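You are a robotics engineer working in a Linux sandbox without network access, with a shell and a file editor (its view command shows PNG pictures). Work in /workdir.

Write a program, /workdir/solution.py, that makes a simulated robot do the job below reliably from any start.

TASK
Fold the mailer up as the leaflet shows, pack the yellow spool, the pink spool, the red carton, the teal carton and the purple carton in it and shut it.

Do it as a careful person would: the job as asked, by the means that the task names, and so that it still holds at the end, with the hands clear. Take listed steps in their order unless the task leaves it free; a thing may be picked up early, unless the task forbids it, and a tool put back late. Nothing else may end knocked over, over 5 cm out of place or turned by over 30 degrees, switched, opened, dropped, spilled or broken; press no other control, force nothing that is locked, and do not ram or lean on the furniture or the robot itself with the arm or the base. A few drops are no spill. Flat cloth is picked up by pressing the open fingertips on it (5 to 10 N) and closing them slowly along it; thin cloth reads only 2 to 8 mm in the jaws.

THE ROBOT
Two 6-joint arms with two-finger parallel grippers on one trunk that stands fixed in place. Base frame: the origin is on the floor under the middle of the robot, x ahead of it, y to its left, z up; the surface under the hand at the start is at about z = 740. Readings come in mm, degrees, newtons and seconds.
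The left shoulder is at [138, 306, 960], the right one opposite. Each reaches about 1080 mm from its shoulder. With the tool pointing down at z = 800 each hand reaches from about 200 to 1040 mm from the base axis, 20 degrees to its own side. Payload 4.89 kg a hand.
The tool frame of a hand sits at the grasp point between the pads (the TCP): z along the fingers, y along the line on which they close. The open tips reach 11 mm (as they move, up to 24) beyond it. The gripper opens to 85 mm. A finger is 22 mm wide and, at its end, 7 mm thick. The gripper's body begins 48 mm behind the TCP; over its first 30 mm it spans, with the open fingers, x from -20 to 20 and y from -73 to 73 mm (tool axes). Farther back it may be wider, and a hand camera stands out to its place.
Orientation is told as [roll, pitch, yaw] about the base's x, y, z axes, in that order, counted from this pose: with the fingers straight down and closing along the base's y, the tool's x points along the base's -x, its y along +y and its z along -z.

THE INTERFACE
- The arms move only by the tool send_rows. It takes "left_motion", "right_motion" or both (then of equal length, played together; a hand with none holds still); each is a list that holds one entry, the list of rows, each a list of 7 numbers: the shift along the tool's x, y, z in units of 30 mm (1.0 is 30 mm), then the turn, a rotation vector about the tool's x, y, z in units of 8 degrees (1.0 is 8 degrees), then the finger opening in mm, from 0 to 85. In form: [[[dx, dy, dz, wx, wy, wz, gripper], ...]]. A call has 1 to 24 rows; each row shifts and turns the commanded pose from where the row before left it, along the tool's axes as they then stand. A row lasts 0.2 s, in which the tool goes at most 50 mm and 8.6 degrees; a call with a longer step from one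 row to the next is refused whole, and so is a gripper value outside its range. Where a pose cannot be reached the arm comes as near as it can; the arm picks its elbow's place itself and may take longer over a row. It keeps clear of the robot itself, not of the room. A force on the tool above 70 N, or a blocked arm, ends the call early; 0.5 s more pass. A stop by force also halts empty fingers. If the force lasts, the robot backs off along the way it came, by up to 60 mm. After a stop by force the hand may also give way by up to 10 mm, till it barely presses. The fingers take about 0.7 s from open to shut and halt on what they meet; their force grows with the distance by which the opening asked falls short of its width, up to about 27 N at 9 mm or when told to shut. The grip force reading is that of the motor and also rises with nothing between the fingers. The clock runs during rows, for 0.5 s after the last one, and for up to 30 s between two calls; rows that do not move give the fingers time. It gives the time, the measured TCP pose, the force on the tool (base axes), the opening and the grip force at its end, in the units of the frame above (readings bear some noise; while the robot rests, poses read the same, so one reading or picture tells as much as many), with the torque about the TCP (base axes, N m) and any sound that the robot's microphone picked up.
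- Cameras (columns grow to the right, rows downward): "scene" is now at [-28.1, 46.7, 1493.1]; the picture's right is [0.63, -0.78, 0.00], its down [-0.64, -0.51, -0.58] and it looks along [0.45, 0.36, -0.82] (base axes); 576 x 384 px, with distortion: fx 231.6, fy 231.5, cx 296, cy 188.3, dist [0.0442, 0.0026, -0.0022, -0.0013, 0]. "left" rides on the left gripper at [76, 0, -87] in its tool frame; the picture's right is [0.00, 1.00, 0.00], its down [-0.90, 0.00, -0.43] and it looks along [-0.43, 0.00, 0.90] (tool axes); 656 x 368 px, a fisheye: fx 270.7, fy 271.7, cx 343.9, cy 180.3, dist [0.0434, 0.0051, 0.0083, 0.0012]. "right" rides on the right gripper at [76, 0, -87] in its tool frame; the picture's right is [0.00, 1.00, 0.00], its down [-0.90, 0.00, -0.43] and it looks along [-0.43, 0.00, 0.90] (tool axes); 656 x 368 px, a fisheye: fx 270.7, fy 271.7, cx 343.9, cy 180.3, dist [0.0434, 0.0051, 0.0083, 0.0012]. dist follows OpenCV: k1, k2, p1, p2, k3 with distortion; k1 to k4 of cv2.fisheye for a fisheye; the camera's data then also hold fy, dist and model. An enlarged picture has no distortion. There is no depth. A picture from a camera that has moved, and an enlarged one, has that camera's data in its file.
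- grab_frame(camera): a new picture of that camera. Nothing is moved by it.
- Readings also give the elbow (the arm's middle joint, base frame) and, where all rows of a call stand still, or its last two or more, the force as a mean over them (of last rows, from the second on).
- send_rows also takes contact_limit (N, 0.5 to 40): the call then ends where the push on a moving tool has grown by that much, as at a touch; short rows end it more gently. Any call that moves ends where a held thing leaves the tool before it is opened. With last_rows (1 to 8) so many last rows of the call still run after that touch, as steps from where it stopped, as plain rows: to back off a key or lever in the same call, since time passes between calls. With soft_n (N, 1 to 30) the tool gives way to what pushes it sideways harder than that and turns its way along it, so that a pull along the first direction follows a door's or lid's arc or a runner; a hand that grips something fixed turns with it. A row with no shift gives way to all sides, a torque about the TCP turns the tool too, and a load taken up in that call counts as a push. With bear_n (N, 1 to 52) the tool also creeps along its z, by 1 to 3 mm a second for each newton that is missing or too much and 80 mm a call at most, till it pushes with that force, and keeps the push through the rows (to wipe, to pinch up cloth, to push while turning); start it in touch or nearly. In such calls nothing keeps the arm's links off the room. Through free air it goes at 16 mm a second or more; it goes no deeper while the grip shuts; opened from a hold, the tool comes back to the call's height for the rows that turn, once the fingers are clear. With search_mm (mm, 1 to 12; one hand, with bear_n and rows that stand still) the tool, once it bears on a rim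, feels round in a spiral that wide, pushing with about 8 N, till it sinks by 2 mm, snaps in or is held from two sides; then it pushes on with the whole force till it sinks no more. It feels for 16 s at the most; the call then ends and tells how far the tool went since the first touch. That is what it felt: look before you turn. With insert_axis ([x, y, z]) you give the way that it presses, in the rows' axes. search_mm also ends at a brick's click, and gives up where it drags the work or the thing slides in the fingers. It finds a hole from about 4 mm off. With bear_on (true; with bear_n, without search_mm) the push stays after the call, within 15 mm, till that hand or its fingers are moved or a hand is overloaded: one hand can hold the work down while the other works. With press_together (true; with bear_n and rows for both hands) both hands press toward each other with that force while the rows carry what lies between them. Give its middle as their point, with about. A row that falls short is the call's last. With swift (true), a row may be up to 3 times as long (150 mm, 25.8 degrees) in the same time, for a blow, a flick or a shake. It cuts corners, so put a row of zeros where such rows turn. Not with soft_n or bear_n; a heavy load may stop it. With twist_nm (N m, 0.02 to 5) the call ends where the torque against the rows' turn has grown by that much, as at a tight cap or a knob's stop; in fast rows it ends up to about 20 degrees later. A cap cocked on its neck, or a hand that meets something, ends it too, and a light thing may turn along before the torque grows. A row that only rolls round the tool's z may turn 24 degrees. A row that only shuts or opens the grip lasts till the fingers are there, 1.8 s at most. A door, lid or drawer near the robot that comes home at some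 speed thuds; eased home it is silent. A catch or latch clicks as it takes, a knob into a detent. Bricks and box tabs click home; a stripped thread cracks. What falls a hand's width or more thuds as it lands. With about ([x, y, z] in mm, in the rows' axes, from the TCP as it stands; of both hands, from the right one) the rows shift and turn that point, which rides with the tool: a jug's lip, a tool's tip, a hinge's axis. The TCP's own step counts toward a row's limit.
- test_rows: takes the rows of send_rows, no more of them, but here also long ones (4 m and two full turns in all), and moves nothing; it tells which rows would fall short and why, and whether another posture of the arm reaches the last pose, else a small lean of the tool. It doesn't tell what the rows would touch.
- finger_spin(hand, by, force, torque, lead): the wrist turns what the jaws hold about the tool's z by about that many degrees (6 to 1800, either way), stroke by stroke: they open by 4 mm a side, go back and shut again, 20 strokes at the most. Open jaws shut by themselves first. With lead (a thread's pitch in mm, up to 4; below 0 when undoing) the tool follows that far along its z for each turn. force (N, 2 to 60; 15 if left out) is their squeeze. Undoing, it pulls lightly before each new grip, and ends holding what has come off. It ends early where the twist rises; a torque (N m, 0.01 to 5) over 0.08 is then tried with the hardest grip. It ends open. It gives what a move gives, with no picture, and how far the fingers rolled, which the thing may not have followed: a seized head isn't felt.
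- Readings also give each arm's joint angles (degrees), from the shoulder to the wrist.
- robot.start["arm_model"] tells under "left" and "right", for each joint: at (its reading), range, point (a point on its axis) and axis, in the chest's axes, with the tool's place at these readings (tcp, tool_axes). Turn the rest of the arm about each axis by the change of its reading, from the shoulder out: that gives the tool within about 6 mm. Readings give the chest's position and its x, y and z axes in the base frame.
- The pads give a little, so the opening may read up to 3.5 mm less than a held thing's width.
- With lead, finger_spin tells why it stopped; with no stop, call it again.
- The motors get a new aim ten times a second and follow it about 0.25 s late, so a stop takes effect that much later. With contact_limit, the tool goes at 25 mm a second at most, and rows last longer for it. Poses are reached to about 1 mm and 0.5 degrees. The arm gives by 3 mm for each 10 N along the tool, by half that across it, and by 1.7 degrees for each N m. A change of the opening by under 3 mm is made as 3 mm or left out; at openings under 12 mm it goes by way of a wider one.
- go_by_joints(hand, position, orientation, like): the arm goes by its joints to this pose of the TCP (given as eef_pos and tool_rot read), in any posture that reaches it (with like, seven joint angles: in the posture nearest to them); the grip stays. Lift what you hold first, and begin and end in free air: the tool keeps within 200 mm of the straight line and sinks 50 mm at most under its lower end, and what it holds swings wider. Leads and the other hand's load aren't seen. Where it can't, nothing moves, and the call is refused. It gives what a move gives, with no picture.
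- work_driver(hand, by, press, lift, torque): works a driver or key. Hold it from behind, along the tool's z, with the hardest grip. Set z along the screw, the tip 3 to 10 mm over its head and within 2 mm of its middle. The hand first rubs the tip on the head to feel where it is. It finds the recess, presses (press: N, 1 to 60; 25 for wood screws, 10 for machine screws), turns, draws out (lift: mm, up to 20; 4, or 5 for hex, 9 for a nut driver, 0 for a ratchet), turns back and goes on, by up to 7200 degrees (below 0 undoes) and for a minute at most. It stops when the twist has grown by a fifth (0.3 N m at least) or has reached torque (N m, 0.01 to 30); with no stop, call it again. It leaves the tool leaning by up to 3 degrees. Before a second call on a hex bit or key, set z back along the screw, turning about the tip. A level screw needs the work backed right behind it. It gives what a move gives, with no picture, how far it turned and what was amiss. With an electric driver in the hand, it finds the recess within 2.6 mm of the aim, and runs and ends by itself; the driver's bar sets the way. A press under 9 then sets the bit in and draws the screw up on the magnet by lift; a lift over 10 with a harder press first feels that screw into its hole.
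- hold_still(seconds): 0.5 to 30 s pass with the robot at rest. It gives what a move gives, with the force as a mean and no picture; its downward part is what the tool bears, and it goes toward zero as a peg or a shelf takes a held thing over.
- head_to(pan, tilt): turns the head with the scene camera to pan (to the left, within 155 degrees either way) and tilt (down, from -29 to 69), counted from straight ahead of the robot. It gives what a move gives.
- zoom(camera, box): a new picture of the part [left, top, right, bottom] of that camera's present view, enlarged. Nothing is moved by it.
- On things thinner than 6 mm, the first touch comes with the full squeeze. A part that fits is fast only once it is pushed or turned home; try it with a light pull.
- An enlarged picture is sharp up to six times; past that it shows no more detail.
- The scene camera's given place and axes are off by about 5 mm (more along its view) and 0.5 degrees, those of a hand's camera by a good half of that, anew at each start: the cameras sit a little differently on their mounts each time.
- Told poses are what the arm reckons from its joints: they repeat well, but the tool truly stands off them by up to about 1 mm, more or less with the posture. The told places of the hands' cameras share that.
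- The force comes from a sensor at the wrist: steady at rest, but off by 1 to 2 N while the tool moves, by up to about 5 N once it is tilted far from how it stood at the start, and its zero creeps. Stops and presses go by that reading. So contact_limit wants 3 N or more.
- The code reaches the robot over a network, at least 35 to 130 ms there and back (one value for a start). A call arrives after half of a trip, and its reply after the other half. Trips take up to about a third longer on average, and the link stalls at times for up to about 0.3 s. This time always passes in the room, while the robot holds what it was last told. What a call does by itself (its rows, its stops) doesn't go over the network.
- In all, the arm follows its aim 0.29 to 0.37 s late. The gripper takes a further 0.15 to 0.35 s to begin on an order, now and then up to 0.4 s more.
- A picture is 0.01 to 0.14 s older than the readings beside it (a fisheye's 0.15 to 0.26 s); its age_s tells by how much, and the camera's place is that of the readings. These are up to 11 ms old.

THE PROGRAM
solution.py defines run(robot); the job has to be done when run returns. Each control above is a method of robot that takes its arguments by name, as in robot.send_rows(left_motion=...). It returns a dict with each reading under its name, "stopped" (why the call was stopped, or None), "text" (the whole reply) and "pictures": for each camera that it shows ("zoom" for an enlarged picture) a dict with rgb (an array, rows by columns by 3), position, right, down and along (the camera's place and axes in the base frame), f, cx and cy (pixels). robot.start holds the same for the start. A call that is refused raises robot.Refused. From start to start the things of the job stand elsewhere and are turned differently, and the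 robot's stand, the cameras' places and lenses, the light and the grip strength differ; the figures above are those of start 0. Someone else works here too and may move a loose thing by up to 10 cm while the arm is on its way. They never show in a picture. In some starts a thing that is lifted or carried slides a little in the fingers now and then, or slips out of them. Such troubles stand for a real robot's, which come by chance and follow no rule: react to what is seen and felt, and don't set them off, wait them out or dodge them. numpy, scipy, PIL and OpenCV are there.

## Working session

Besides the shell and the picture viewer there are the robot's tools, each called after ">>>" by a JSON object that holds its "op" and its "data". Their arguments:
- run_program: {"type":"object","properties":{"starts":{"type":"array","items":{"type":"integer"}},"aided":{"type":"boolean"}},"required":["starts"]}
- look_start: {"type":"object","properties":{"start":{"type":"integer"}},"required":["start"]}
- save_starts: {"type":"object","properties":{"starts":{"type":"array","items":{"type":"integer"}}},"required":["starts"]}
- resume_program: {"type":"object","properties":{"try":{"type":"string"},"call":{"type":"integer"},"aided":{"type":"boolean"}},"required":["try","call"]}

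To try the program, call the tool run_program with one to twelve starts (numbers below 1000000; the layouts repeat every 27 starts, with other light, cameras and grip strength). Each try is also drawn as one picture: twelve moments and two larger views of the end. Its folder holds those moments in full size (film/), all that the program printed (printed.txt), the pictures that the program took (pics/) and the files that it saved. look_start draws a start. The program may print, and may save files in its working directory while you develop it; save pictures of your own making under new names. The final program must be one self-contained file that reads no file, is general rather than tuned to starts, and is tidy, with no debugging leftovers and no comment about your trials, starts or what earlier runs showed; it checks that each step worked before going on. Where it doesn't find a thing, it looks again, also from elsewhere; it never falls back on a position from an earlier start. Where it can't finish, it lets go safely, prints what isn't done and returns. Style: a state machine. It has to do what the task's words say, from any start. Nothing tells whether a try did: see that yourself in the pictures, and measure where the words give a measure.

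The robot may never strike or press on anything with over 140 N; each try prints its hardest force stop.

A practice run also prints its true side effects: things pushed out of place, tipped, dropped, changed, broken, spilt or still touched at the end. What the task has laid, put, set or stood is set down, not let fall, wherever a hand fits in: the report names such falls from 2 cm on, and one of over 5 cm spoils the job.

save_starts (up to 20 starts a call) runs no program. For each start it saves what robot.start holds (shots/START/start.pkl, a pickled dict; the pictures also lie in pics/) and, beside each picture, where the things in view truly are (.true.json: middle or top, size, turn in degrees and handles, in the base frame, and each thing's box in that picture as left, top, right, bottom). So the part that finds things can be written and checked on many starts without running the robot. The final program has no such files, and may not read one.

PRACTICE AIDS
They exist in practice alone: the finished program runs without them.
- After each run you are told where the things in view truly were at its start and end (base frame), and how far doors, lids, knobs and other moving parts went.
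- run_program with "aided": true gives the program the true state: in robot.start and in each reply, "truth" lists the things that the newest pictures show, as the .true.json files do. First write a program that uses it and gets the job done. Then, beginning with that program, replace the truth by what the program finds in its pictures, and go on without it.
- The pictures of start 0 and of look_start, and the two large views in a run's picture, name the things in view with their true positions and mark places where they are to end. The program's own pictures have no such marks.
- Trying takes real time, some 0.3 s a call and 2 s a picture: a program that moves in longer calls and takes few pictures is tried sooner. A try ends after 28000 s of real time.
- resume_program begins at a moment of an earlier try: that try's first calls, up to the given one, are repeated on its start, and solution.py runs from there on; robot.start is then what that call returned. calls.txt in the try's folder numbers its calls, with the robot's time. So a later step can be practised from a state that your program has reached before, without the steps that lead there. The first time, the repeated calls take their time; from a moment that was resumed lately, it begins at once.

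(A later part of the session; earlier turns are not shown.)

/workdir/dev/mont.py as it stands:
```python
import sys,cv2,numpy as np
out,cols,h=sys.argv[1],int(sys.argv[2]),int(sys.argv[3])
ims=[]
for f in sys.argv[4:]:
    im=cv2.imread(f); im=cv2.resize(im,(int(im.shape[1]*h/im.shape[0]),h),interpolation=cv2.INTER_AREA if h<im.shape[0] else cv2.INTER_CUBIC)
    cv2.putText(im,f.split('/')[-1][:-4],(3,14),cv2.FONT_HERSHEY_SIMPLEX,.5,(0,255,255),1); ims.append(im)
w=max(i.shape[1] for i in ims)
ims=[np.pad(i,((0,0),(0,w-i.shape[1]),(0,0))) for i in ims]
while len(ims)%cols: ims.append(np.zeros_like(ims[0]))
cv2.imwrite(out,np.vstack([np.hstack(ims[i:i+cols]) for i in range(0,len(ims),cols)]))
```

```bash
cd /workdir && for r in 054_start2 054_start26 054_start15 054_start103 054_start105 054_start110 054_start113 054_start117 052_start8 052_start12 052_start23; do echo "== $r"; grep -E 'roll_front' runs/$r/log.txt | head -3 | tail -2 | sed -E 's/ (lbe|rbe)=[-0-9]+//g; s/\[ +/[/g; s/ +/ /g' | cut -c1-150; awk '/## fold_front/{exit} /@ locate/{l=$0} END{print l}' runs/$r/log.txt | sed -E 's/.*\|//'; done; sed -n 1,3p runs/054_start105/log.txt >/dev/null; grep -E 'fold_panel|fold_ear|## fold' runs/054_start105/log.txt | sed -E 's/\[ +/[/g; s/ +/ /g' | cut -c1-140 | head -34
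```

```text
== 054_start2
 204 338.1 roll_front:1241 r[25.3 -57.2 78.2] F[-0.4 -1.4 4.1] w0.0 | fw=86 iw=36 ls=80 rfe=89 rs=81 wt=14 
 205 340.6 roll_front:1244 r[25.1 -39.6 57.9] F[2.3 -3. 20.5] w0.0 | fw=93 iw=52 ls=80 rfe=108 rs=80 wt=36 
 lbe=95 lfe=84 ls=80 rbe=94 rfe=82 rs=81
== 054_start26
 237 389.3 roll_front:1241 l[-24.6 -56.8 80.8] F[1.6 -2.6 2.3] w0.0 | fw=75 iw=33 lfe=86 ls=82 rs=81 wt=32 
 238 391.8 roll_front:1244 l[-24.4 -38.4 54.5] F[-0.4 0.3 6.2] w0.0 | fw=85 iw=37 lfe=90 ls=84 rs=84 wt=63 
 lbe=94 lfe=81 ls=82 rbe=95 rfe=82 rs=81
== 054_start15
 236 425.1 roll_front:1241 r[25.4 -58.7 78. ] F[-0.7 -3.9 1.3] w0.0 | fw=91 iw=31 ls=82 rfe=94 rs=80 wt=11 
 237 427.7 roll_front:1244 r[25.6 -39.9 58. ] F[-0.6 -4. 18.6] w0.0 | fw=93 iw=47 ls=81 rfe=112 rs=81 wt=41 
 lbe=95 lfe=82 ls=82 rbe=95 rfe=84 rs=80
== 054_start103
 278 461.2 roll_front:1241 r[26.3 -57.5 78.8] F[0. -1.9 3.7] w0.0 | fw=84 iw=39 lfe=88 ls=83 rfe=88 rs=81 wt=14 
 279 464.0 roll_front:1244 r[25.7 -39.5 56.8] F[2.2 -2.6 16. ] w0.0 | fw=92 iw=57 lfe=103 ls=82 rfe=101 rs=81 wt=36 
 lbe=95 lfe=82 ls=83 rbe=96 rfe=83 rs=81
== 054_start105
 266 421.9 roll_front:1241 r[25.8 -57.2 77.2] F[-1.5 -0.3 4.1] w0.0 | fw=89 iw=36 ls=77 rfe=89 rs=82 wt=11 
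 267 424.4 roll_front:1244 r[25.2 -40.7 60.7] F[3.1 -4.5 27.6] w0.0 | fw=94 iw=55 ls=78 rfe=123 rs=81 wt=27 
 lbe=95 lfe=84 ls=77 rbe=95 rfe=82 rs=82
== 054_start110
 223 365.2 roll_front:1241 r[24.5 -58.1 78.1] F[-0.3 -2.1 3.6] w0.0 | fw=86 iw=25 ls=82 rfe=89 rs=81 wt=21 
 224 367.8 roll_front:1244 r[24.2 -39.5 57. ] F[1. -4.2 18.9] w0.0 | fw=92 iw=43 ls=82 rfe=106 rs=82 wt=45 
 lbe=96 lfe=83 ls=82 rbe=94 rfe=83 rs=81
== 054_start113
 236 413.2 roll_front:1241 r[24. -58.5 79.2] F[0. -2.1 2.7] w0.0 | fw=89 iw=28 ls=82 rfe=89 rs=82 wt=14 
 237 415.8 roll_front:1244 r[23.8 -40.1 56.6] F[3.8 -2.4 15.8] w0.0 | fw=92 iw=45 ls=82 rfe=103 rs=82 wt=46 
 lbe=95 lfe=83 ls=82 rbe=95 rfe=83 rs=82
== 054_start117
 197 345.8 roll_front:1241 r[25.6 -58.4 79.2] F[-1.8 -1.8 3.6] w0.0 | fw=75 iw=50 ls=81 rfe=86 rs=81 wt=18 
 198 348.3 roll_front:1244 r[25.7 -40.1 52.9] F[-0.6 1.3 5.7] w0.0 | fw=87 iw=89 ls=81 rfe=89 rs=81 wt=20 
 lbe=94 lfe=82 ls=82 rbe=95 rfe=82 rs=81
== 052_start8
 267 435.1 roll_front:1223 r[24.4 -58.3 78.5] F[-0.5 -2.2 2.9] w0.0 | fw=86 iw=36 lfe=89 ls=81 rfe=89 rs=82 wt=13 
 268 437.6 roll_front:1226 r[24.5 -40.4 57.4] F[0.9 -3.5 16.7] w0.0 | fw=92 iw=49 lfe=106 ls=81 rfe=108 rs=82 wt=41 
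 lbe=94 lfe=83 ls=81 rbe=94 rfe=82 rs=83
== 052_start12
 214 383.7 roll_front:1223 r[24.6 -58.5 78.2] F[-0.4 -0.6 3.7] w0.0 | fw=88 iw=32 lfe=89 ls=81 rfe=89 rs=81 wt=14 
 215 386.3 roll_front:1226 r[24.7 -39.6 57.4] F[-0.7 -2.8 17.6] w0.0 | fw=93 iw=47 lfe=108 ls=81 rfe=107 rs=81 wt=41 
 lbe=94 lfe=83 ls=81 rbe=94 rfe=84 rs=81
== 052_start23
 252 450.1 roll_front:1223 r[24.4 -58.1 79.2] F[-0.7 -1.3 3.5] w0.0 | fw=85 iw=33 lfe=88 ls=81 rfe=88 rs=80 wt=18 
 253 452.7 roll_front:1226 r[24.6 -40.4 57.7] F[-2.1 -5.3 19.5] w0.0 | fw=92 iw=59 lfe=103 ls=81 rfe=101 rs=80 wt=31 
 lbe=96 lfe=84 ls=81 rbe=94 rfe=82 rs=80
## fold_side call 148 t 262.1 cpu 78
 163 282.9 fold_panel:1207 r[165.1 0.1 11.4] F[0.1 -0.2 -0.2] w0.0 | rs=14 
 164 287.5 fold_panel:1208 r[77.2 0.3 19. ] F[10.1 -2.2 19.3] w0.0 | rbe=-29 rfe=-29 rs=148 
 166 293.6 fold_panel:1210 r[102.8 0.1 43.3] F[-0.7 0.1 -0.8] w0.0 | rbe=-32 rfe=-32 rs=98 
## fold_side call 174 t 296.1 cpu 79
 190 315.9 fold_panel:1207 l[-165.7 0.2 13. ] F[0.2 -0.7 0. ] w0.0 | ls=13 rbe=-32 rfe=-32 rs=89 
 191 320.6 fold_panel:1208 l[-77.3 0.5 20.4] F[-4.8 -3.9 16.8] w0.0 | lbe=-22 lfe=-22 ls=145 rbe=-32 rfe=-32 rs=89 
 193 326.6 fold_panel:1210 l[-103.6 -0.2 43.5] F[-0.1 -0.7 0. ] w0.0 | lbe=-14 lfe=-14 ls=96 rbe=-32 rfe=-32 rs=89 
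## fold_ears call 201 t 329.1 cpu 81
 211 338.4 fold_ear:1220 l[-145.2 -71.5 13.1] F[0.4 -0.3 0. ] w0.0 | lfe=-14 ls=85 rbe=-32 rfe=-32 rs=89 
 212 341.8 fold_ear:1221 l[-67.4 -41.9 13.4] F[0.5 -0.6 0.3] w0.0 | lfe=147 ls=82 rbe=-32 rfe=-32 rs=89 
 214 348.1 fold_ear:1223 l[-119.2 -94.7 73. ] F[0.4 -0.3 0.5] w0.0 | lfe=84 ls=81 rbe=-32 rfe=-32 rs=89 
 215 350.1 fold_ear:1220 l[-146. 72.1 13.1] F[0.1 -0.1 0.2] w0.0 | lbe=-14 ls=81 rbe=-32 rfe=-32 rs=89 
 216 353.6 fold_ear:1221 l[-80.7 31.9 13.5] F[1. -0. 0.6] w0.0 | lbe=165 lfe=84 ls=77 rbe=-32 rfe=-32 rs=89 
 218 359.8 fold_ear:1223 l[-113.1 79.8 73.6] F[0.5 -0.4 0.1] w0.0 | lbe=95 ls=77 rbe=-32 rfe=-32 rs=89 
## fold_ears call 225 t 361.3 cpu 83
 235 370.9 fold_ear:1220 r[145.3 -71.7 12.5] F[0.6 -0.3 0. ] w0.0 | lbe=95 lfe=84 ls=77 rfe=-32 rs=89 
 236 374.4 fold_ear:1221 r[66.1 -42.3 12.4] F[-0.8 -0.5 0.5] w0.0 | lbe=95 lfe=84 ls=77 rfe=144 rs=86 
 238 380.6 fold_ear:1223 r[118.5 -94.9 72.2] F[0.3 0. -0.3] w0.0 | lbe=95 lfe=84 ls=77 rfe=82 rs=85 
 239 382.7 fold_ear:1220 r[145.5 72.2 12.2] F[0.6 0. 0.3] w0.0 | lbe=95 lfe=84 ls=77 rbe=-32 rs=85 
 240 386.1 fold_ear:1221 r[79.7 31.4 12.5] F[-0.4 -0.1 -0.1] w0.0 | lbe=95 lfe=84 ls=77 rbe=165 rfe=82 rs=82 
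 242 392.4 fold_ear:1223 r[111.4 79.6 72.4] F[0.5 0. -0.2] w0.0 | lbe=95 lfe=84 ls=77 rbe=95 rs=82 
## fold_front call 249 t 393.9 cpu 85
## fold_front call 307 t 498.4 cpu 87
 367 564.8 fold_panel:1207 r[152.8 200. 11.1] F[-0. 0.4 0.4] w0.0 | lbe=94 ls=85 rbe=94 rlw=13 rs=89 
 368 569.4 fold_panel:1208 r[76.1 199.9 10.8] F[1.1 -1.1 4.3] w0.0 | lbe=94 ls=85 rbe=94 rlw=161 rs=89 
 370 575.5 fold_panel:1210 r[98.8 199.7 36.2] F[0.2 0.2 0.2] w0.0 | lbe=94 ls=85 rbe=94 rlw=97 rs=89 
 396 601.1 fold_panel:1207 l[-153.9 199.4 11.6] F[0.3 0.1 0.3] w0.0 | lbe=94 llw=11 ls=85 rbe=94 rlw=94 rs=89 
 397 605.7 fold_panel:1208 l[-78. 200. 9.5] F[0.4 0.5 0.2] w0.0 | lbe=94 llw=11 ls=85 rbe=94 rlw=94 rs=89 
 399 611.8 fold_panel:1210 l[-100.6 200.1 36.1] F[0.5 0.3 0.2] w0.0 | lbe=94 llw=11 ls=85 rbe=94 rlw=94 rs=89 
 451 670.9 fold_panel:1207 l[-152.4 199.4 12.4] F[-0.3 -0.2 0.2] w0.0 | lbe=94 llw=25 ls=85 rbe=94 rlw=94 rs=89 
 452 675.7 fold_panel:1208 l[-75.8 200.1 12.8] F[-1.5 0.2 3.7] w0.0 | lbe=94 llw=155 ls=85 rbe=94 rlw=94 rs=89 
 454 682.6 fold_panel:1210 l[-98.9 200.5 37.4] F[-0.4 0.1 0.3] w0.0 | lbe=94 llw=97 ls=85 rbe=94 rlw=94 rs=89 
 477 706.1 fold_panel:1207 r[-0.1 307.7 13.1] F[0.2 -0.2 0.5] w0.0 | lbe=94 llw=90 ls=85 lf=16 rbe=94 rlw=94 rs=89 
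```

```bash
cd /workdir && awk '/## arrange call 321/{p=1} p' runs/054_start105/log.txt | grep -vE 'lift_edge|fold_panel|hold:|swing_back|hold_corner|rise:' | sed -E 's/\[ +/[/g; s/ +/ /g; s/ (lbe|rbe|lfe|rfe|ls|rs)=[-0-9]+//g' | cut -c1-170 | grep -E '@|##|!!' | head -34; echo; awk '/## pick teal/{c++} c>=1' runs/054_start105/log.txt | awk '/## pack_item/{p=1} p' | sed -E 's/\[ +/[/g; s/ +/ /g; s/\|.*(stopped.*)/| \1/; t; s/\|.*//' | cut -c1-150 | awk '/## pick teal/{p=1} p' | head -60
```

```text
## arrange call 321 t 520.0 cpu 89
 @ locate [625.7 -64.3 -109.6] err [-0.3 0.7 0.4] tilt 0 share 0.76 | fw=53 iw=63 wt=51
## slide call 335 t 529.2 cpu 91
 @ locate [625.7 -63.8 -109.6] err [-0.3 1.2 0.4] tilt 0 share 0.64 | fw=53 iw=63 wt=51
 @ locate [625.6 -63.9 -109.6] err [-0.4 1.1 0.4] tilt 0 share 0.6 | fw=53 iw=63 wt=51
 @ locate [604.6 -64.3 -109.5] err [-0.4 1.7 0.5] tilt 0 share 0.6 | fw=53 iw=63 wt=51
## arrange call 349 t 543.7 cpu 93
 @ locate [604.5 -64.4 -109.5] err [-0.5 1.6 0.5] tilt 0 share 0.6 | fw=53 iw=63 wt=51
## crease_wing call 352 t 543.7 cpu 94
 @ locate [604.9 -64.7 -109.5] err [-0.1 1.3 0.5] tilt 0 share 0.81 | fw=53 iw=63 wt=51
 @ locate [605.3 -65.2 -109.5] err [-0.7 0.8 0.5] tilt 0 share 0.79 | fw=53 iw=63 wt=51
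 @ locate [607. -64. -109.6] err [-0. 1. 0.4] tilt 0 share 0.81 | fw=53 iw=63 rlw=94 wt=51
## crease_wing call 378 t 578.0 cpu 96
 @ locate [606.8 -64.1 -109.6] err [-0.2 0.9 0.4] tilt 0 share 0.8 | fw=53 iw=63 rlw=94 wt=51
 @ locate [607.6 -63.1 -109.6] err [-0.4 0.9 0.4] tilt 0 share 0.77 | fw=53 iw=63 rlw=94 wt=51
 @ locate [608.1 -63.4 -109.5] err [0.1 0.6 0.5] tilt 0 share 0.8 | fw=53 iw=63 llw=11 rlw=94 wt=51
!! FAILED crease_wing the card has sprung back
## arrange call 409 t 620.7 cpu 98
 @ locate [608.2 -63.3 -109.6] err [0.2 0.7 0.4] tilt 0 share 0.78 | fw=53 iw=63 llw=11 rlw=94 wt=51
## crease_wing call 412 t 620.7 cpu 99
 @ locate [608. -63. -109.6] err [0. 1. 0.4] tilt 0 share 0.77 | fw=53 iw=63 llw=11 rlw=94 wt=51
 @ locate [608.6 -62.1 -109.6] err [-0.4 1.9 0.4] tilt 0 share 0.77 | fw=53 iw=63 llw=11 rlw=94 wt=51
!! FAILED crease_wing the fingertip does not catch the card's edge
## arrange call 435 t 660.1 cpu 100
 @ locate [609.2 -62.2 -109.6] err [-0.8 0.8 0.4] tilt 0 share 0.77 | fw=53 iw=63 llw=25 rlw=94 wt=51
## crease_wing call 441 t 660.1 cpu 101
 @ locate [609.2 -62.1 -109.6] err [-0.8 0.9 0.4] tilt 0 share 0.77 | fw=53 iw=63 llw=25 rlw=94 wt=51
 @ locate [609.7 -61.4 -109.6] err [-0.3 1.6 0.4] tilt 0 share 0.76 | fw=53 iw=63 llw=25 rlw=94 wt=51
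 @ locate [609.7 -61.2 -109.6] err [-0.3 1.8 0.4] tilt 0 share 0.73 | fw=53 iw=63 llw=90 rlw=94 wt=51
## crease_flap call 462 t 685.3 cpu 103
 @ locate [609.9 -61.6 -109.5] err [-0.1 1.4 0.5] tilt 0 share 0.73 | fw=53 iw=63 llw=90 rlw=94 wt=51
 @ locate [610.9 -63.1 -109.4] err [-1.1 0.9 0.6] tilt 0 share 0.67 | fw=53 iw=63 llw=90 rlw=94 wt=51
 @ locate [612. -62.5 -109.6] err [0. 1.5 0.4] tilt 0 share 0.7 | fw=53 iw=63 llw=90 lf=47 rlw=94 wt=51
## fold_back call 488 t 716.2 cpu 105

## pick teal carton call 542 t 805.5 cpu 111
 543 810.2 park:1468 l[-246.3 -393.7 289.6] F[0.5 0.4 -0.1] w0.0 | rfe=87 rs=89 
 544 814.5 pick:1634 r[203.4 249.2 78.8] F[0.3 -0.4 0.3] w74.5 | bw=40 lbe=94 llw=90 lf=50 rbe=94 rfe=87 rlw=94 rs=89 
 fit teal carton right [773.2 -339. 88. ] 0.83 [1.2 1. ]
 546 816.7 pick:1638 r[202.8 248.2 22.6] F[0.3 0.4 0.3] w74.5 | bw=40 lbe=94 llw=90 lf=50 rbe=94 rfe=87 rlw=94 rs=89 
 fit teal carton right [773.2 -339. 88. ] 0.81 [1.2 1. ]
 548 818.0 pick:1642 r[202.7 248.1 22.7] F[0. 0.2 0.1] w74.5 | bw=40 lbe=94 llw=90 lf=50 rbe=94 rfe=87 rlw=94 rs=89 
 549 819.6 pick:1643 r[202.9 248.4 -1.1] F[-0.2 -0.2 -0.4] w74.5 | bw=40 lbe=94 llw=90 lf=50 rbe=94 rfe=87 rlw=94 rs=89 
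 550 821.9 pick:1645 r[202.9 248.4 -1. ] F[-0.6 0.1 -0.5] w51.5 | bw=40 lbe=94 llw=90 lf=50 rbe=94 rfe=87 rlw=94 rs=89 
 551 822.8 pick:1648 r[203. 248.2 10.2] F[-0.2 0.2 -0.9] w51.5 | bw=40 lbe=94 llw=90 lf=50 rbe=94 rfe=87 rlw=94 rs=89 
 items teal[773.2 -339. 88. ]e[1.2 1. ]
 552 825.2 carry:1673 r[90.2 92.3 130.7] F[0.1 0.4 -0.1] w46.8 | stopped in row 9 (right hand): the held thing left the tool; the comma thud
!! FAILED pack_item stopped in row 9 (right hand): the held thing left the tool; the commanded pose is now the measured one
 553 827.5 let_go:1479 l[-246.3 -393.6 299.9] F[-0.3 -0.4 0.4] w0.0 | bw=40 lbe=94 llw=90 lf=50 rbe=94 rfe=87 rlw=94 rs=89 
 554 830.1 let_go:1479 r[90.4 92.2 140.8] F[0.5 0.2 -0.4] w68.8 | bw=40 lbe=94 llw=90 lf=50 rbe=94 rfe=87 rlw=94 rs=89 
## arrange call 554 t 830.1 cpu 111
 @ locate [610.1 -64.5 -109.8] err [-1.9 1.5 0.2] tilt 0 share 0.76 | bw=40 fw=53 iw=66 lbe=94 lfe=87 llw=90 ls=89 lf=50 rbe=94 rfe=87 rlw=94 rs=89 wt
## search_item teal carton call 556 t 830.1 cpu 112
## put_aside teal carton call 559 t 830.1 cpu 114
## pick teal carton call 559 t 830.1 cpu 118
 560 841.1 pick:1634 r[134.1 156.6 83.4] F[-0.9 1.9 -0.8] w58.0 | bw=40 lbe=94 llw=90 lf=50 rbe=94 rfe=87 rlw=94 rs=89 
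 fit teal carton right [714. -244. 68.] 0.83 [2. 2.]
 562 843.3 pick:1638 r[132.7 158.3 27.4] F[0.1 -0.1 0.4] w58.0 | bw=40 lbe=94 llw=90 lf=50 rbe=94 rfe=87 rlw=94 rs=89 
 fit teal carton right [714. -244. 68.] 0.82 [2. 2.]
 564 844.6 pick:1642 r[132.6 158.3 27.5] F[0.2 -0.3 0.4] w58.0 | bw=40 lbe=94 llw=90 lf=50 rbe=94 rfe=87 rlw=94 rs=89 
 565 846.2 pick:1643 r[132.7 158.5 3.1] F[0.3 -0.1 0.2] w58.0 | bw=40 lbe=94 llw=90 lf=50 rbe=94 rfe=87 rlw=94 rs=89 
 566 848.7 pick:1645 r[132.7 158.6 3.1] F[0.2 0.1 0.2] w35.6 | bw=40 lbe=94 llw=90 lf=50 rbe=94 rfe=87 rlw=94 rs=89 
 567 849.6 pick:1648 r[132.5 158.2 15.4] F[-0.1 -0.3 -0.1] w35.6 | bw=40 lbe=94 llw=90 lf=50 rbe=94 rfe=87 rlw=94 rs=89 
 items teal[714. -244. 68.]e[2. 2.]
 568 854.2 carry:1673 r[190.3 138.9 15.3] F[-0.2 0. 0.1] w35.6 | bw=40 iw=66 lbe=94 lf=50 rbe=94 rfe=87 rlw=94 rs=89 
 569 855.0 set_down:1680 r[190.4 139. 15.2] F[0.1 0.1 0. ] w35.6 | bw=40 iw=66 lbe=94 lf=50 rbe=94 rfe=87 rlw=94 rs=89 
 570 856.3 set_down:1681 r[190.4 139.1 3. ] F[0.2 0.1 1. ] w35.6 | bw=40 iw=66 lbe=94 lf=50 rbe=94 rfe=87 rlw=94 rs=89 
 571 858.2 set_down:1687 r[190.4 139.1 3.1] F[0.4 -0.2 0.4] w42.8 | bw=40 iw=66 lbe=94 lf=50 rbe=94 rfe=87 rlw=94 rs=89 
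 572 860.0 set_down:1689 r[190.5 138.6 84.7] F[-0.5 -0.3 0.1] w42.8 | bw=40 iw=66 lbe=94 lf=50 rbe=94 rfe=87 rlw=94 rs=89 
 items teal[676. -291.6 68. ]e[1. 2.4]
## arrange call 572 t 860.0 cpu 121
 @ locate [608.5 -63.4 -109.9] err [-3.5 2.6 0.1] tilt 0 share 0.61 | bw=40 fw=53 iw=66 lbe=94 lfe=87 llw=90 ls=89 lf=50 rbe=94 rfe=87 rlw=94 rs=89 wt
## pack_item call 574 t 860.0 cpu 122
## pick teal carton call 574 t 860.0 cpu 122
 575 864.8 pick:1634 r[191.9 141.6 78.4] F[1.2 -1.7 0.3] w74.2 | bw=40 lbe=94 llw=90 lf=50 rbe=94 rfe=87 rlw=94 rs=89 
 fit teal carton right [676. -293.6 68. ] 0.83 [1. 0.4]
 577 867.1 pick:1638 r[193.6 142.1 22.2] F[-0.2 -0.1 -0.2] w74.2 | bw=40 iw=66 lbe=94 lf=50 rbe=94 rfe=87 rlw=94 rs=89 
 fit teal carton right [676. -292.6 68. ] 0.82 [1. 1.4]
 579 868.4 pick:1642 r[192.9 141.9 22.5] F[0. 0. 0.1] w74.2 | bw=40 iw=66 lbe=94 lf=50 rbe=94 rfe=87 rlw=94 rs=89 
 580 870.0 pick:1643 r[192.7 141.8 -1.8] F[-0. -0.5 0.5] w74.2 | bw=40 iw=66 lbe=94 lf=50 rbe=94 rfe=87 rlw=94 rs=89 
 581 872.5 pick:1645 r[192.7 141.7 -1.7] F[-0.1 -0.3 0.8] w51.5 | bw=40 iw=66 lbe=94 lf=50 rbe=94 rfe=87 rlw=94 rs=89 
 582 873.4 pick:1648 r[192.9 141.6 10.2] F[0.2 0.2 -0.1] w51.5 | bw=40 iw=66 lbe=94 lf=50 rbe=94 rfe=87 rlw=94 rs=89 
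 items teal[676. -292.6 68. ]e[1. 0.4]
 583 876.2 carry:1673 r[0.2 -33. 56.9] F[0.2 0.1 0.2] w51.5 | fw=53 iw=66 lbe=94 lfe=87 ls=89 rbe=94 rfe=87 rs=89 wt=54 
 589 881.8 park:1468 r[396.1 -163.5 289.3] F[-0.3 0.1 -0.2] w50.8 | rfe=87 rs=89 
 @ locate [608.8 -63.8 -109.8] err [-3.2 2.2 0.2] tilt 0 share 0.74 | bw=40 fw=53 iw=66 lbe=94 lfe=87 llw=90 ls=89 lf=50 rbe=94 rfe=87 rlw=94 rs=89 wt
 592 888.0 set_down:1680 r[56.9 -52.3 289.2] F[0.1 -0.1 -0.3] w50.8 | fw=53 iw=66 lfe=87 lf=50 rbe=94 rfe=87 rlw=94 rs=89 wt=54 
 593 889.5 set_down:1680 r[0.9 -33.5 289.2] F[0.1 -0.4 -0.1] w50.8 | fw=53 iw=66 lfe=87 llw=90 lf=50 rfe=87 rlw=94 rs=89 wt=54 
 594 894.9 set_down:1681 r[0.4 -33.1 169.5] F[-0.5 -0.4 0.2] w50.8 | fw=53 iw=66 lbe=94 lfe=87 ls=89 rbe=94 rfe=87 rs=89 wt=54 
 595 900.4 set_down:1681 r[0.2 -33. 50.8] F[0.5 0.6 2.8] w50.8 | fw=53 iw=68 lbe=94 lfe=87 ls=90 rbe=94 rfe=87 rs=90 wt=54 
 596 901.5 set_down:1681 r[0.3 -32.7 50.2] F[-0.6 0.6 1. ] w50.8 | stopped in row 3 (right hand): the force on the tool changed by as muc 
!! FAILED pack_item something is in the way of the teal carton
 597 904.6 carry:1673 r[193.1 140.1 11.3] F[0.1 0.1 -0.2] w50.8 | bw=40 iw=69 lbe=94 lf=50 rbe=94 rfe=87 rlw=94 rs=90 
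 598 905.4 set_down:1680 r[193.1 140.1 11.3] F[-0.1 -0.1 0.1] w50.8 | bw=40 iw=69 lbe=94 lf=50 rbe=94 rfe=87 rlw=94 rs=90 
 599 907.1 set_down:1681 r[193. 140.4 1.1] F[-0.2 0. 0.3] w50.8 | stopped in row 3 (right hand): the force on the tool changed by as muc 
```

```bash
cd /workdir && awk '$1==599{p=1} p' runs/054_start105/log.txt | sed -E 's/\[ +/[/g; s/ +/ /g; s/\|.*(stopped.*)/| \1/; t; s/\|.*(thud.*)/| \1/; t; s/\|.*//' | cut -c1-130 | grep -v 'fit \|items\|pick:16[34][248]\|let_go\|park' | head -44; grep -n thud runs/054_start105/log.txt | cut -c1-80
```

```text
 599 907.1 set_down:1681 r[193. 140.4 1.1] F[-0.2 0. 0.3] w50.8 | stopped in row 3 (right hand): the force on the tool changed by 
 600 908.8 set_down:1687 r[193. 140.4 1.1] F[0. -0.1 0.2] w50.8 | bw=40 iw=69 lbe=94 lf=50 rbe=94 rfe=87 rlw=94 rs=90 
 601 910.6 set_down:1689 r[193. 140.2 84.9] F[0.2 -0.2 -0.4] w50.8 | bw=40 lbe=94 llw=90 lf=50 rbe=94 rfe=87 rlw=94 rs=90 
## arrange call 603 t 915.4 cpu 125
 @ locate [610.3 -63.8 -110. ] err [-1.7 2.2 0. ] tilt 0 share 0.7 | bw=40 fw=54 iw=69 lbe=94 lfe=88 llw=90 ls=90 lf=50 rbe=94 rfe
## pack_item call 605 t 915.4 cpu 125
## pick teal carton call 605 t 915.4 cpu 125
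 612 924.7 pick:1643 r[192.9 139.3 -1.2] F[0.1 0.4 0.4] w72.7 | bw=40 iw=69 lbe=94 lf=50 rbe=94 rfe=87 rlw=94 rs=90 
 613 927.1 pick:1645 r[193. 139.4 -1. ] F[-0. 0.4 1. ] w51.1 | bw=40 iw=69 lbe=94 lf=50 rbe=94 rfe=87 rlw=94 rs=90 
 615 930.9 carry:1673 r[-0.6 -33.6 56.6] F[0.2 0.4 -0.2] w51.1 | fw=53 iw=69 lbe=94 lfe=86 ls=88 rbe=94 rfe=87 rs=90 wt=49 
!! FAILED locate the mailer is not to be seen
!! FAILED pack_item the mailer is not to be seen
 624 942.9 carry:1673 r[195.9 138.3 10.6] F[0.1 0.1 0.7] w50.8 | bw=40 iw=69 lbe=94 llw=90 lf=50 rbe=94 rlw=94 rs=90 
 625 943.8 set_down:1680 r[195.9 138.3 10.7] F[0. -0.1 -0.2] w50.8 | bw=40 iw=69 lbe=94 llw=90 lf=50 rbe=94 rlw=94 rs=90 
 626 945.2 set_down:1681 r[195.9 138. -1. ] F[-0. -0.8 2.2] w50.8 | bw=40 fw=53 iw=69 lbe=94 lf=50 rbe=94 rlw=94 rs=90 
 627 946.9 set_down:1687 r[195.9 138. -1. ] F[0.3 -0.5 1.9] w50.8 | bw=40 fw=53 iw=69 lbe=94 lf=50 rbe=94 rlw=94 rs=90 
 628 948.7 set_down:1689 r[196.2 138. 85.5] F[-0.2 -0.4 -0.7] w50.8 | bw=40 iw=69 lbe=94 llw=90 lf=50 rbe=94 rlw=94 rs=90 
## arrange call 630 t 953.3 cpu 128
 @ locate [610.3 -64.2 -109.9] err [-1.7 1.8 0.1] tilt 0 share 0.73 | bw=40 fw=53 iw=69 lbe=94 lfe=86 llw=90 ls=88 lf=50 rbe=94 rf
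## pack_item call 632 t 953.3 cpu 129
## pick teal carton call 632 t 953.3 cpu 129
 639 962.3 pick:1643 r[191.8 137.3 -1.6] F[-0.2 -0.3 -0.6] w72.7 | bw=40 iw=69 lbe=94 lf=50 rbe=94 rfe=87 rlw=94 rs=90 
 640 964.6 pick:1645 r[191.9 137.3 -1.5] F[-0.2 -0.2 0. ] w51.1 | bw=40 iw=69 lbe=94 lf=50 rbe=94 rfe=87 rlw=94 rs=90 
 642 968.3 carry:1673 r[0.5 -34.2 57.3] F[0.1 -0.3 -0.5] w51.1 | fw=53 iw=69 lbe=94 lfe=86 ls=88 rbe=94 rfe=87 rs=90 wt=49 
!! FAILED locate the mailer is not to be seen
!! FAILED pack_item the mailer is not to be seen
 651 980.5 carry:1673 r[195.5 136.4 10.4] F[0.2 -0.8 0.4] w50.8 | bw=40 fw=53 iw=69 lbe=94 lf=50 rbe=94 rlw=94 rs=90 
 652 981.3 set_down:1680 r[195.5 136.4 10.5] F[0.3 0. -0.1] w50.8 | bw=40 fw=53 iw=69 lbe=94 lf=50 rbe=94 rlw=94 rs=90 
 653 982.9 set_down:1681 r[195.6 136.5 1.7] F[-0.1 0.7 0.7] w50.8 | stopped in row 3 (right hand): the force on the tool changed b
 654 984.5 set_down:1687 r[195.6 136.5 1.7] F[-0.1 0.5 0.1] w50.8 | bw=40 fw=53 iw=69 lbe=94 lf=50 rbe=94 rlw=94 rs=90 
 655 986.4 set_down:1689 r[195.6 136.5 84.5] F[0.4 0.4 -0.7] w50.8 | bw=40 iw=69 lbe=94 llw=90 lf=50 rbe=94 rlw=94 rs=90 
## arrange call 657 t 990.9 cpu 132
 @ locate [610.3 -64.2 -109.9] err [-1.7 1.8 0.1] tilt 0 share 0.71 | bw=40 fw=53 iw=69 lbe=94 lfe=86 llw=90 ls=88 lf=50 rbe=94 rf
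## pack_item call 659 t 990.9 cpu 132
## pick teal carton call 659 t 990.9 cpu 133
 665 998.5 pick:1643 r[191. 136.2 -1.2] F[-0.3 -0. 0.6] w72.7 | bw=40 iw=69 lbe=94 lf=50 rbe=94 rfe=87 rlw=94 rs=90 
 666 1000.8 pick:1645 r[191. 136.2 -1. ] F[0.3 0.1 1.4] w51.1 | bw=40 iw=69 lbe=94 lf=50 rbe=94 rfe=87 rlw=94 rs=90 
 668 1004.6 carry:1673 r[0.2 -33.9 58.2] F[0.4 -0.6 0.4] w51.1 | fw=53 iw=69 lbe=94 lfe=86 ls=88 rbe=94 rfe=87 rs=90 wt=49 
!! FAILED locate the mailer is not to be seen
!! FAILED pack_item the mailer is not to be seen
 677 1016.5 carry:1673 r[193.5 135.5 11.8] F[0.1 -0.2 0.2] w50.8 | bw=40 fw=53 iw=69 lbe=94 lf=50 rbe=94 rlw=94 rs=90 
 678 1017.4 set_down:1680 r[194.5 135.6 11.6] F[0.5 0.2 -0.1] w50.8 | bw=40 fw=53 iw=69 lbe=94 lf=50 rbe=94 rlw=94 rs=90 
 679 1018.6 set_down:1681 r[194.7 135.7 -0.8] F[0.2 -0.2 2.1] w50.8 | bw=40 fw=53 iw=69 lbe=94 lf=50 rbe=94 rlw=94 rs=90 
 680 1020.3 set_down:1687 r[194.7 135.7 -0.9] F[0.3 -0.2 3. ] w50.8 | bw=40 fw=53 iw=69 lbe=94 lf=50 rbe=94 rlw=94 rs=90 
428:  552 825.2 carry:1673 r[ 90.2  92.3 130.7] F[ 0.1  0.4 -0.1] w46.8 | bw=40 
554:  683 1026.7 let_go:1479 r[195.1 136.4 100.3] F[-0.   0.4 -0.2] w72.7 | bw=4
```

```bash
cd /workdir && awk '/## pick teal/{c++} /## pack_item/{k++} k>=3' runs/054_start110/log.txt | sed -E 's/\[ +/[/g; s/ +/ /g; s/\|.*(stopped.*)/| \1/; t; s/\|.*(thud.*)/| \1/; t; s/\|.*//' | cut -c1-170 | head -50
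```

```text
## pack_item call 386 t 610.1 cpu 79
## pick teal carton call 386 t 610.1 cpu 79
 387 613.6 pick:1634 r[86.6 -240.6 78.5] F[-0.8 0.2 0.3] w74.5 | fw=89 iw=91 lbe=95 lfe=90 ls=90 rbe=94 rfe=90 rs=90 wt=88 
 fit teal carton right [402. -117. 92.] 0.76 [0. -1.]
 389 616.1 pick:1638 r[86.8 -242.4 22.2] F[0.1 -0.7 0.2] w74.5 | bw=33 fw=89 iw=91 lfe=90 ls=90 rbe=94 rfe=90 rs=90 wt=88 
 fit teal carton right [402. -116. 92.] 0.78 [0. 0.]
 391 617.5 pick:1642 r[86.9 -242.3 22.3] F[0. -0.6 -0.2] w74.5 | bw=33 fw=89 iw=91 lfe=90 ls=90 rbe=94 rfe=90 rs=90 wt=88 
 392 619.3 pick:1643 r[86.1 -242.1 -1.5] F[0.1 -0. 0.4] w74.5 | bw=33 fw=89 iw=91 lfe=90 ls=90 rbe=94 rfe=90 rs=90 wt=88 
 393 621.9 pick:1645 r[86.1 -242.1 -1.3] F[0. -0.2 0.5] w51.7 | bw=33 fw=89 iw=91 lfe=90 ls=90 rbe=94 rfe=90 rs=90 wt=88 
 394 622.9 pick:1648 r[86. -242.3 10. ] F[0.3 -0.9 -1.2] w51.7 | bw=33 fw=89 iw=91 lfe=90 ls=90 rbe=94 rfe=90 rs=90 wt=88 
 items teal[402. -116. 92.]e[0. 0.]
 395 626.0 carry:1673 r[0.7 -33.1 57.3] F[1.2 -1. -1.5] w51.7 | fw=89 iw=91 lbe=95 lfe=90 ls=90 rbe=94 rfe=90 rs=90 wt=88 
 @ locate [607.2 39.3 -72.5] err [-1.8 0.3 -0.5] tilt 0 share 0.79 | bw=33 fw=89 iw=91 lbe=95 lfe=90 llw=93 ls=90 lid=11 lf=49 rbe=94 rfe=90 rlw=91 rs=90 wt=88
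 398 627.8 set_down:1680 r[0.6 -33.2 57.4] F[-0.1 0. 0.6] w51.7 | fw=89 iw=91 lbe=95 lfe=90 ls=90 rbe=94 rfe=90 rs=90 wt=88 
 399 631.2 set_down:1681 r[0.7 -33.5 1.4] F[-0.4 -0.4 1.9] w51.7 | stopped in row 12 (right hand): the force on the tool changed by as mu 
 400 633.4 set_down:1687 r[0.7 -33.5 1.4] F[-0.5 -0.4 1.5] w58.8 | fw=89 iw=91 lbe=95 lfe=90 ls=90 rbe=94 rfe=90 rs=90 wt=88 
 401 635.4 set_down:1689 r[0.8 -33.3 85.7] F[-0.6 0.1 1.1] w58.8 | fw=89 iw=91 lbe=95 lfe=90 ls=90 rbe=94 rfe=90 rs=90 wt=88 
 fit teal carton right [575. 28.2 108. ] 0.3 [-0. -0.8]
!! FAILED pack_item the teal carton is not in its place
 403 638.0 let_go:1479 l[-413.6 -168.8 299.4] F[-0.3 0.3 -0.6] w0.0 | fw=89 iw=91 lbe=95 lfe=90 ls=90 rbe=94 rfe=90 rs=90 wt=88 
 404 640.5 let_go:1479 r[0.7 -33.4 99.9] F[-0.9 0.9 0.7] w80.8 | fw=89 iw=91 lbe=95 lfe=90 ls=90 rbe=94 rfe=90 rs=90 wt=88 
## arrange call 404 t 640.5 cpu 80
 @ locate [607.1 39.2 -72.4] err [-1.9 0.2 -0.4] tilt 0 share 0.79 | bw=33 fw=89 iw=91 lbe=95 lfe=90 llw=93 ls=90 lid=11 lf=49 rbe=94 rfe=90 rlw=91 rs=90 wt=88
## put_aside teal carton call 406 t 640.5 cpu 81
## pick teal carton call 406 t 640.5 cpu 85
 407 647.5 park:1468 l[-411.7 -171.3 289.9] F[0.1 -0.3 -0.7] w0.0 | fw=89 iw=91 lbe=95 lfe=90 ls=90 rbe=94 rfe=90 rs=90 wt=88 
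 408 649.3 pick:1634 r[0.2 -34.4 81.3] F[-0.7 1. 0.6] w74.0 | fw=89 iw=91 lbe=95 lfe=90 ls=90 rbe=94 rfe=90 rs=90 wt=88 
 fit teal carton right [575. 29.2 108. ] 0.23 [-0. 0.2]
 410 651.6 centred:1658 r[0.4 -34.3 131.4] F[-0.3 -1. 0.5] w74.0 | fw=89 iw=91 lbe=95 lfe=90 ls=90 rbe=94 rfe=90 rs=90 wt=88 
## search_item teal carton call 410 t 651.6 cpu 86
 414 658.7 pick:1634 r[442.3 -137.8 79.4] F[-0.1 0.4 0.2] w58.0 | rbe=94 rs=90 
 fit teal carton right [675. -354. 8.] -0.0 [100. -383.]
 416 661.2 centred:1658 r[441.9 -138.1 130. ] F[-0.8 0.1 -1. ] w58.0 | rbe=94 rfe=90 rs=90 
## search_item teal carton call 416 t 661.2 cpu 88
 420 665.8 look_over:1586 r[440.4 -134.4 176.4] F[1.4 -0.1 0.2] w0.0 | rbe=94 rfe=90 rs=90 
 423 670.4 park:1468 r[236.8 -375.9 289.4] F[0.1 -0.3 0.5] w0.0 | 
 424 674.8 look_over:1586 l[27.5 75.5 177.1] F[-0.3 0.9 1. ] w0.0 | bw=33 lbe=95 llw=93 lid=11 lf=49 rbe=94 rlw=91 rs=90 wt=88 
 427 680.7 park:1468 l[-411.4 -171.2 289.6] F[0. -0.6 -0.3] w0.0 | 
 428 684.9 pick:1634 r[0.6 -35.6 81.2] F[-0.3 0.1 0.6] w74.8 | bw=33 fw=89 iw=91 lbe=95 ls=90 lid=11 rbe=94 rs=90 wt=88 
 fit teal carton right [575. 30. 108.] 0.28 [0. 1.]
 430 687.4 centred:1658 r[0.6 -34.8 131.6] F[-0.4 0. -0.7] w74.8 | bw=33 fw=89 iw=91 lbe=95 ls=90 lid=11 rbe=94 rs=90 wt=88 
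## search_item teal carton call 430 t 687.4 cpu 92
 434 693.7 pick:1634 r[452.5 -111.3 82.7] F[-0.1 1.3 -0.1] w58.8 | rbe=94 rlw=91 rs=90 
 fit teal carton right [566. -496. 136.] -0.0 [-9. -525.]
 436 696.1 centred:1658 r[452.1 -111.2 132.7] F[0.4 -0.2 -0.9] w58.8 | rbe=94 rlw=91 rs=90 
## search_item teal carton call 436 t 696.1 cpu 94
 440 701.1 look_over:1586 r[449.5 -110.1 176.9] F[1.1 -0.6 0.7] w0.0 | rbe=94 rlw=91 rs=90 
 443 705.4 park:1468 r[237.5 -376.3 288.9] F[-0.7 0.1 -0.3] w0.0 | 
 444 709.8 look_over:1586 l[27.7 75.2 177.7] F[0.1 0.8 0.3] w0.0 | bw=33 lbe=95 llw=93 lid=11 lf=49 rbe=94 rlw=91 rs=90 wt=88 
 447 715.5 park:1468 l[-411.4 -170.5 289.8] F[0.2 -1.1 -0.4] w0.0 | 
```

```bash
cd /workdir && cat src/e_find.py | sed -n '/^ITEMS/,$p' | head -120; ls runs/054_start110/pics | grep png | awk -F_ '$1>=440 && $1<=470' | tr '\n' ' '; sed -n '401,403p;411,413p' runs/054_start110/calls.txt
```

```text
ITEMS = {  # length, width, range of hue
    "yellow spool": (50, 50, (42, 70)),
    "pink spool": (50, 50, (-40, -7)),
    "red carton": (52, 36, (-7, 17)),
    "teal carton": (52, 36, (160, 205)),
    "purple carton": (75, 32, (245, 295)),
}


def stamp(shapes, cell, radius):
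    """Draws outlines, given in mm around the middle, into a square image."""
    n = int(radius / cell)
    image = np.zeros((2 * n + 1, 2 * n + 1), np.float32)
    for outline in shapes:
        cv2.fillPoly(image, [np.round((outline[:, :2] / cell + n) * 8).astype(np.int32)], 1, shift=3)
    return image


def correlate(image, kernel):
    return cv2.filter2D(image.astype(np.float32), -1, kernel, borderType=cv2.BORDER_CONSTANT)


def best_place(total):
    index = np.unravel_index(total.argmax(), total.shape)
    return total[index], index


def outlines(pose, angles):
    """The corners of each panel, in the base frame."""
    return [np.array([(*p, THICK / 2) for p in PANELS[name][3]]) @ turn.T + shift
            for name, (turn, shift) in place_panels(pose, angles).items()]


def search_mailer(view, angles, near, yaws):
    """Looks for the mailer all over the map. Returns its pose and how well that fits, up to 1."""
    pixels, eye = view.project(MAP), view.placement()[0]
    score = np.where(is_card(view.sample(view.colours(), pixels)), 1, -1) * view.seen(pixels)
    guesses = []
    for yaw in yaws:
        cast = [eye + (corners - eye) * (eye[2] - BENCH_Z) / (eye[2] - corners[:, 2:]) - (*near[:2], 0)
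                for corners in outlines((*near[:2], yaw), angles)]
        total, index = best_place(correlate(score, stamp(cast, MAP_CELL, 400)))
        guesses.append((total, vec(*MAP[index][:2], yaw)))
    guesses.sort(key=lambda guess: -guess[0])
    best = guesses[0][1]
    fits = []
    for guess in [best] + [pose for _, pose in guesses if abs(wrap(pose[2] - best[2])) > 150][:1]:
        view.balance(Frame(guess).point(SURROUNDINGS))
        fits.append(fit_mailer([view], guess, angles, reaches=(14, 8, 5)))
    pose, _, share = max(fits, key=lambda fit: fit[2])
    return pose, share


def item_outline(name, yaw):
    length, width, _ = ITEMS[name]
    if length == width:
        return np.array([heading(a) * length / 2 for a in range(0, 360, 20)])
    return vec([1, 1, 0], [-1, 1, 0], [-1, -1, 0], [1, -1, 0]) * (length / 2, width / 2, 0) @ spin(Z, yaw).T


def has_hue(colours, name, tint=0.11):
    hue, saturation, value = np.moveaxis(cv2.cvtColor(colours, cv2.COLOR_RGB2HSV), -1, 0)
    low, high = ITEMS[name][2]
    return ((hue - low) % 360 < high - low) & (saturation > 0.12) & (saturation * value > tint)


def filled_out(mask):
    """The convex hulls of a mask's larger parts, which take in the labels on a thing."""
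    hulls = np.zeros(mask.shape, np.uint8)
    joined = ndimage.binary_closing(ndimage.binary_opening(mask, np.ones((3, 3))), np.ones((3, 3)), iterations=8)
    for contour in cv2.findContours(joined.astype(np.uint8), cv2.RETR_EXTERNAL, cv2.CHAIN_APPROX_SIMPLE)[0]:
        if cv2.contourArea(contour) > 150:
            cv2.fillConvexPoly(hulls, cv2.convexHull(contour), 1)
    return hulls > 0


def fit_item(view, name, near, floor=0.0, span=70):
    """Fits a thing's silhouette to the picture. Returns its pose and how well it fits, up to 1."""
    top = vec(*near[:2], BENCH_Z + floor + ITEM_HEIGHT)
    points = top + grid(range(-span, span + 1), range(-span, span + 1))
    pixels = view.project(points)
    colours, seen = view.sample(view.colours(), pixels), view.seen(pixels)
    own = has_hue(colours, name)
    others = np.any([filled_out(has_hue(colours, other)) for other in ITEMS if other != name], 0)
    light = colours.max(-1)
    ground = np.maximum(ndimage.grey_opening(light, (55, 55)), np.percentile(np.where(seen, light, 1), 55))
    pale = (light > 1.22 * ground + 0.05) & ~is_card(colours) & ~others
    score = np.select([own, filled_out(own & seen), pale], [1, 0.8, 0.6], -0.8) * seen
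    side_score = np.where(others | is_card(colours), np.maximum(score, 0), score)
    eye = view.placement()[0] - top
    shrink = eye[2] / (eye[2] + ITEM_HEIGHT)
    best = None
    for yaw in range(0, 180, 180 if ITEMS[name][0] == ITEMS[name][1] else 4):
        outline = item_outline(name, yaw)
        both = np.concatenate([outline, eye + (outline - eye) * shrink])[:, :2].astype(np.float32)
        kernel = stamp([cv2.convexHull(both)[:, 0]], 1, 68)
        whole, face = (cv2.GaussianBlur(shape, (0, 0), 2) for shape in (kernel, stamp([outline], 1, 68)))
        total, index = best_place(correlate(score, face) + correlate(side_score, whole - face))
        if best is None or total > best[0]:
            best = total, index, yaw, kernel
    total, index, yaw, kernel = best
    impulse = np.zeros(score.shape, np.float32)
    impulse[index] = 1
    inside = correlate(impulse, kernel[::-1, ::-1].copy()) > 0.5
    around = ndimage.binary_dilation(inside, iterations=12) & ~ndimage.binary_dilation(inside, iterations=4)
    spill = ((own | pale) & seen)[around].mean()
    tinted = min(1, (has_hue(colours, name, 0.08) & seen)[inside].mean() / 0.15)
    return vec(*points[index][:2], yaw), (total / kernel.sum() - spill) * tinted


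def find_item(view, name, allowed):
    """The best match for a thing among the map's allowed cells: its pose and how well it fits."""
    pixels = view.project(MAP + Z * ITEM_HEIGHT)
    own = has_hue(view.sample(view.colours(), pixels), name, 0.08) & view.seen(pixels) & allowed
    amount = cv2.blur(own.astype(np.float32), (13, 13))
    fits = [(None, 0.0)]
    for _ in range(4):
        index = np.unravel_index(amount.argmax(), amount.shape)
        if amount[index] < 0.04:
            break
443_right.png 446_zoom.png 447_right.png 450_right.png 452_scene.png 453_left.png 454_right.png 456_right.png 458_scene.png 459_left.png 460_right.png 462_right.png 463_scene.png 466_left.png 467_scene.png 470_right.png 401 635.4 s send_rows
402 635.5 s grab_frame
403 638.0 s send_rows
411 651.8 s grab_frame
412 652.0 s grab_frame
413 652.1 s grab_frame
```

```bash
cd /workdir && cat src/e_find.py | sed -n '/^def find_item/,/^def footprint/p' | tail -14; cat src/c_view.py | sed -n 1,89p | grep -n "def \|class " ; P=runs/054_start110/pics; python3 dev/mont.py /tmp/m1.png 2 368 $P/450_right.png $P/456_right.png $P/458_scene.png $P/460_right.png
```

```text
    return mask > 0


def distance_map(mask):
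    """Each cell's distance from the nearest cell of the mask."""
    return ndimage.distance_transform_edt(~mask) * MAP_CELL if mask.any() else np.full(mask.shape, 1e3)


def on_map(values, points):
    cells = np.round((points[..., :2] - MAP[0, 0, :2]) / MAP_CELL).astype(int)
    return values[np.clip(cells[..., 1], 0, MAP.shape[0] - 1), np.clip(cells[..., 0], 0, MAP.shape[1] - 1)]


def footprint(name, pose):
5:class View:
8:    def __init__(self, picture, camera, mount, readings, errors):
18:    def placement(self):
23:    def project(self, points):
41:    def hide(self, hand, readings):
60:    def sample(self, image, pixels):
65:    def seen(self, pixels):
68:    def balance(self, points):
76:    def colours(self):
81:def brownness(colours):
87:def is_card(colours):
```

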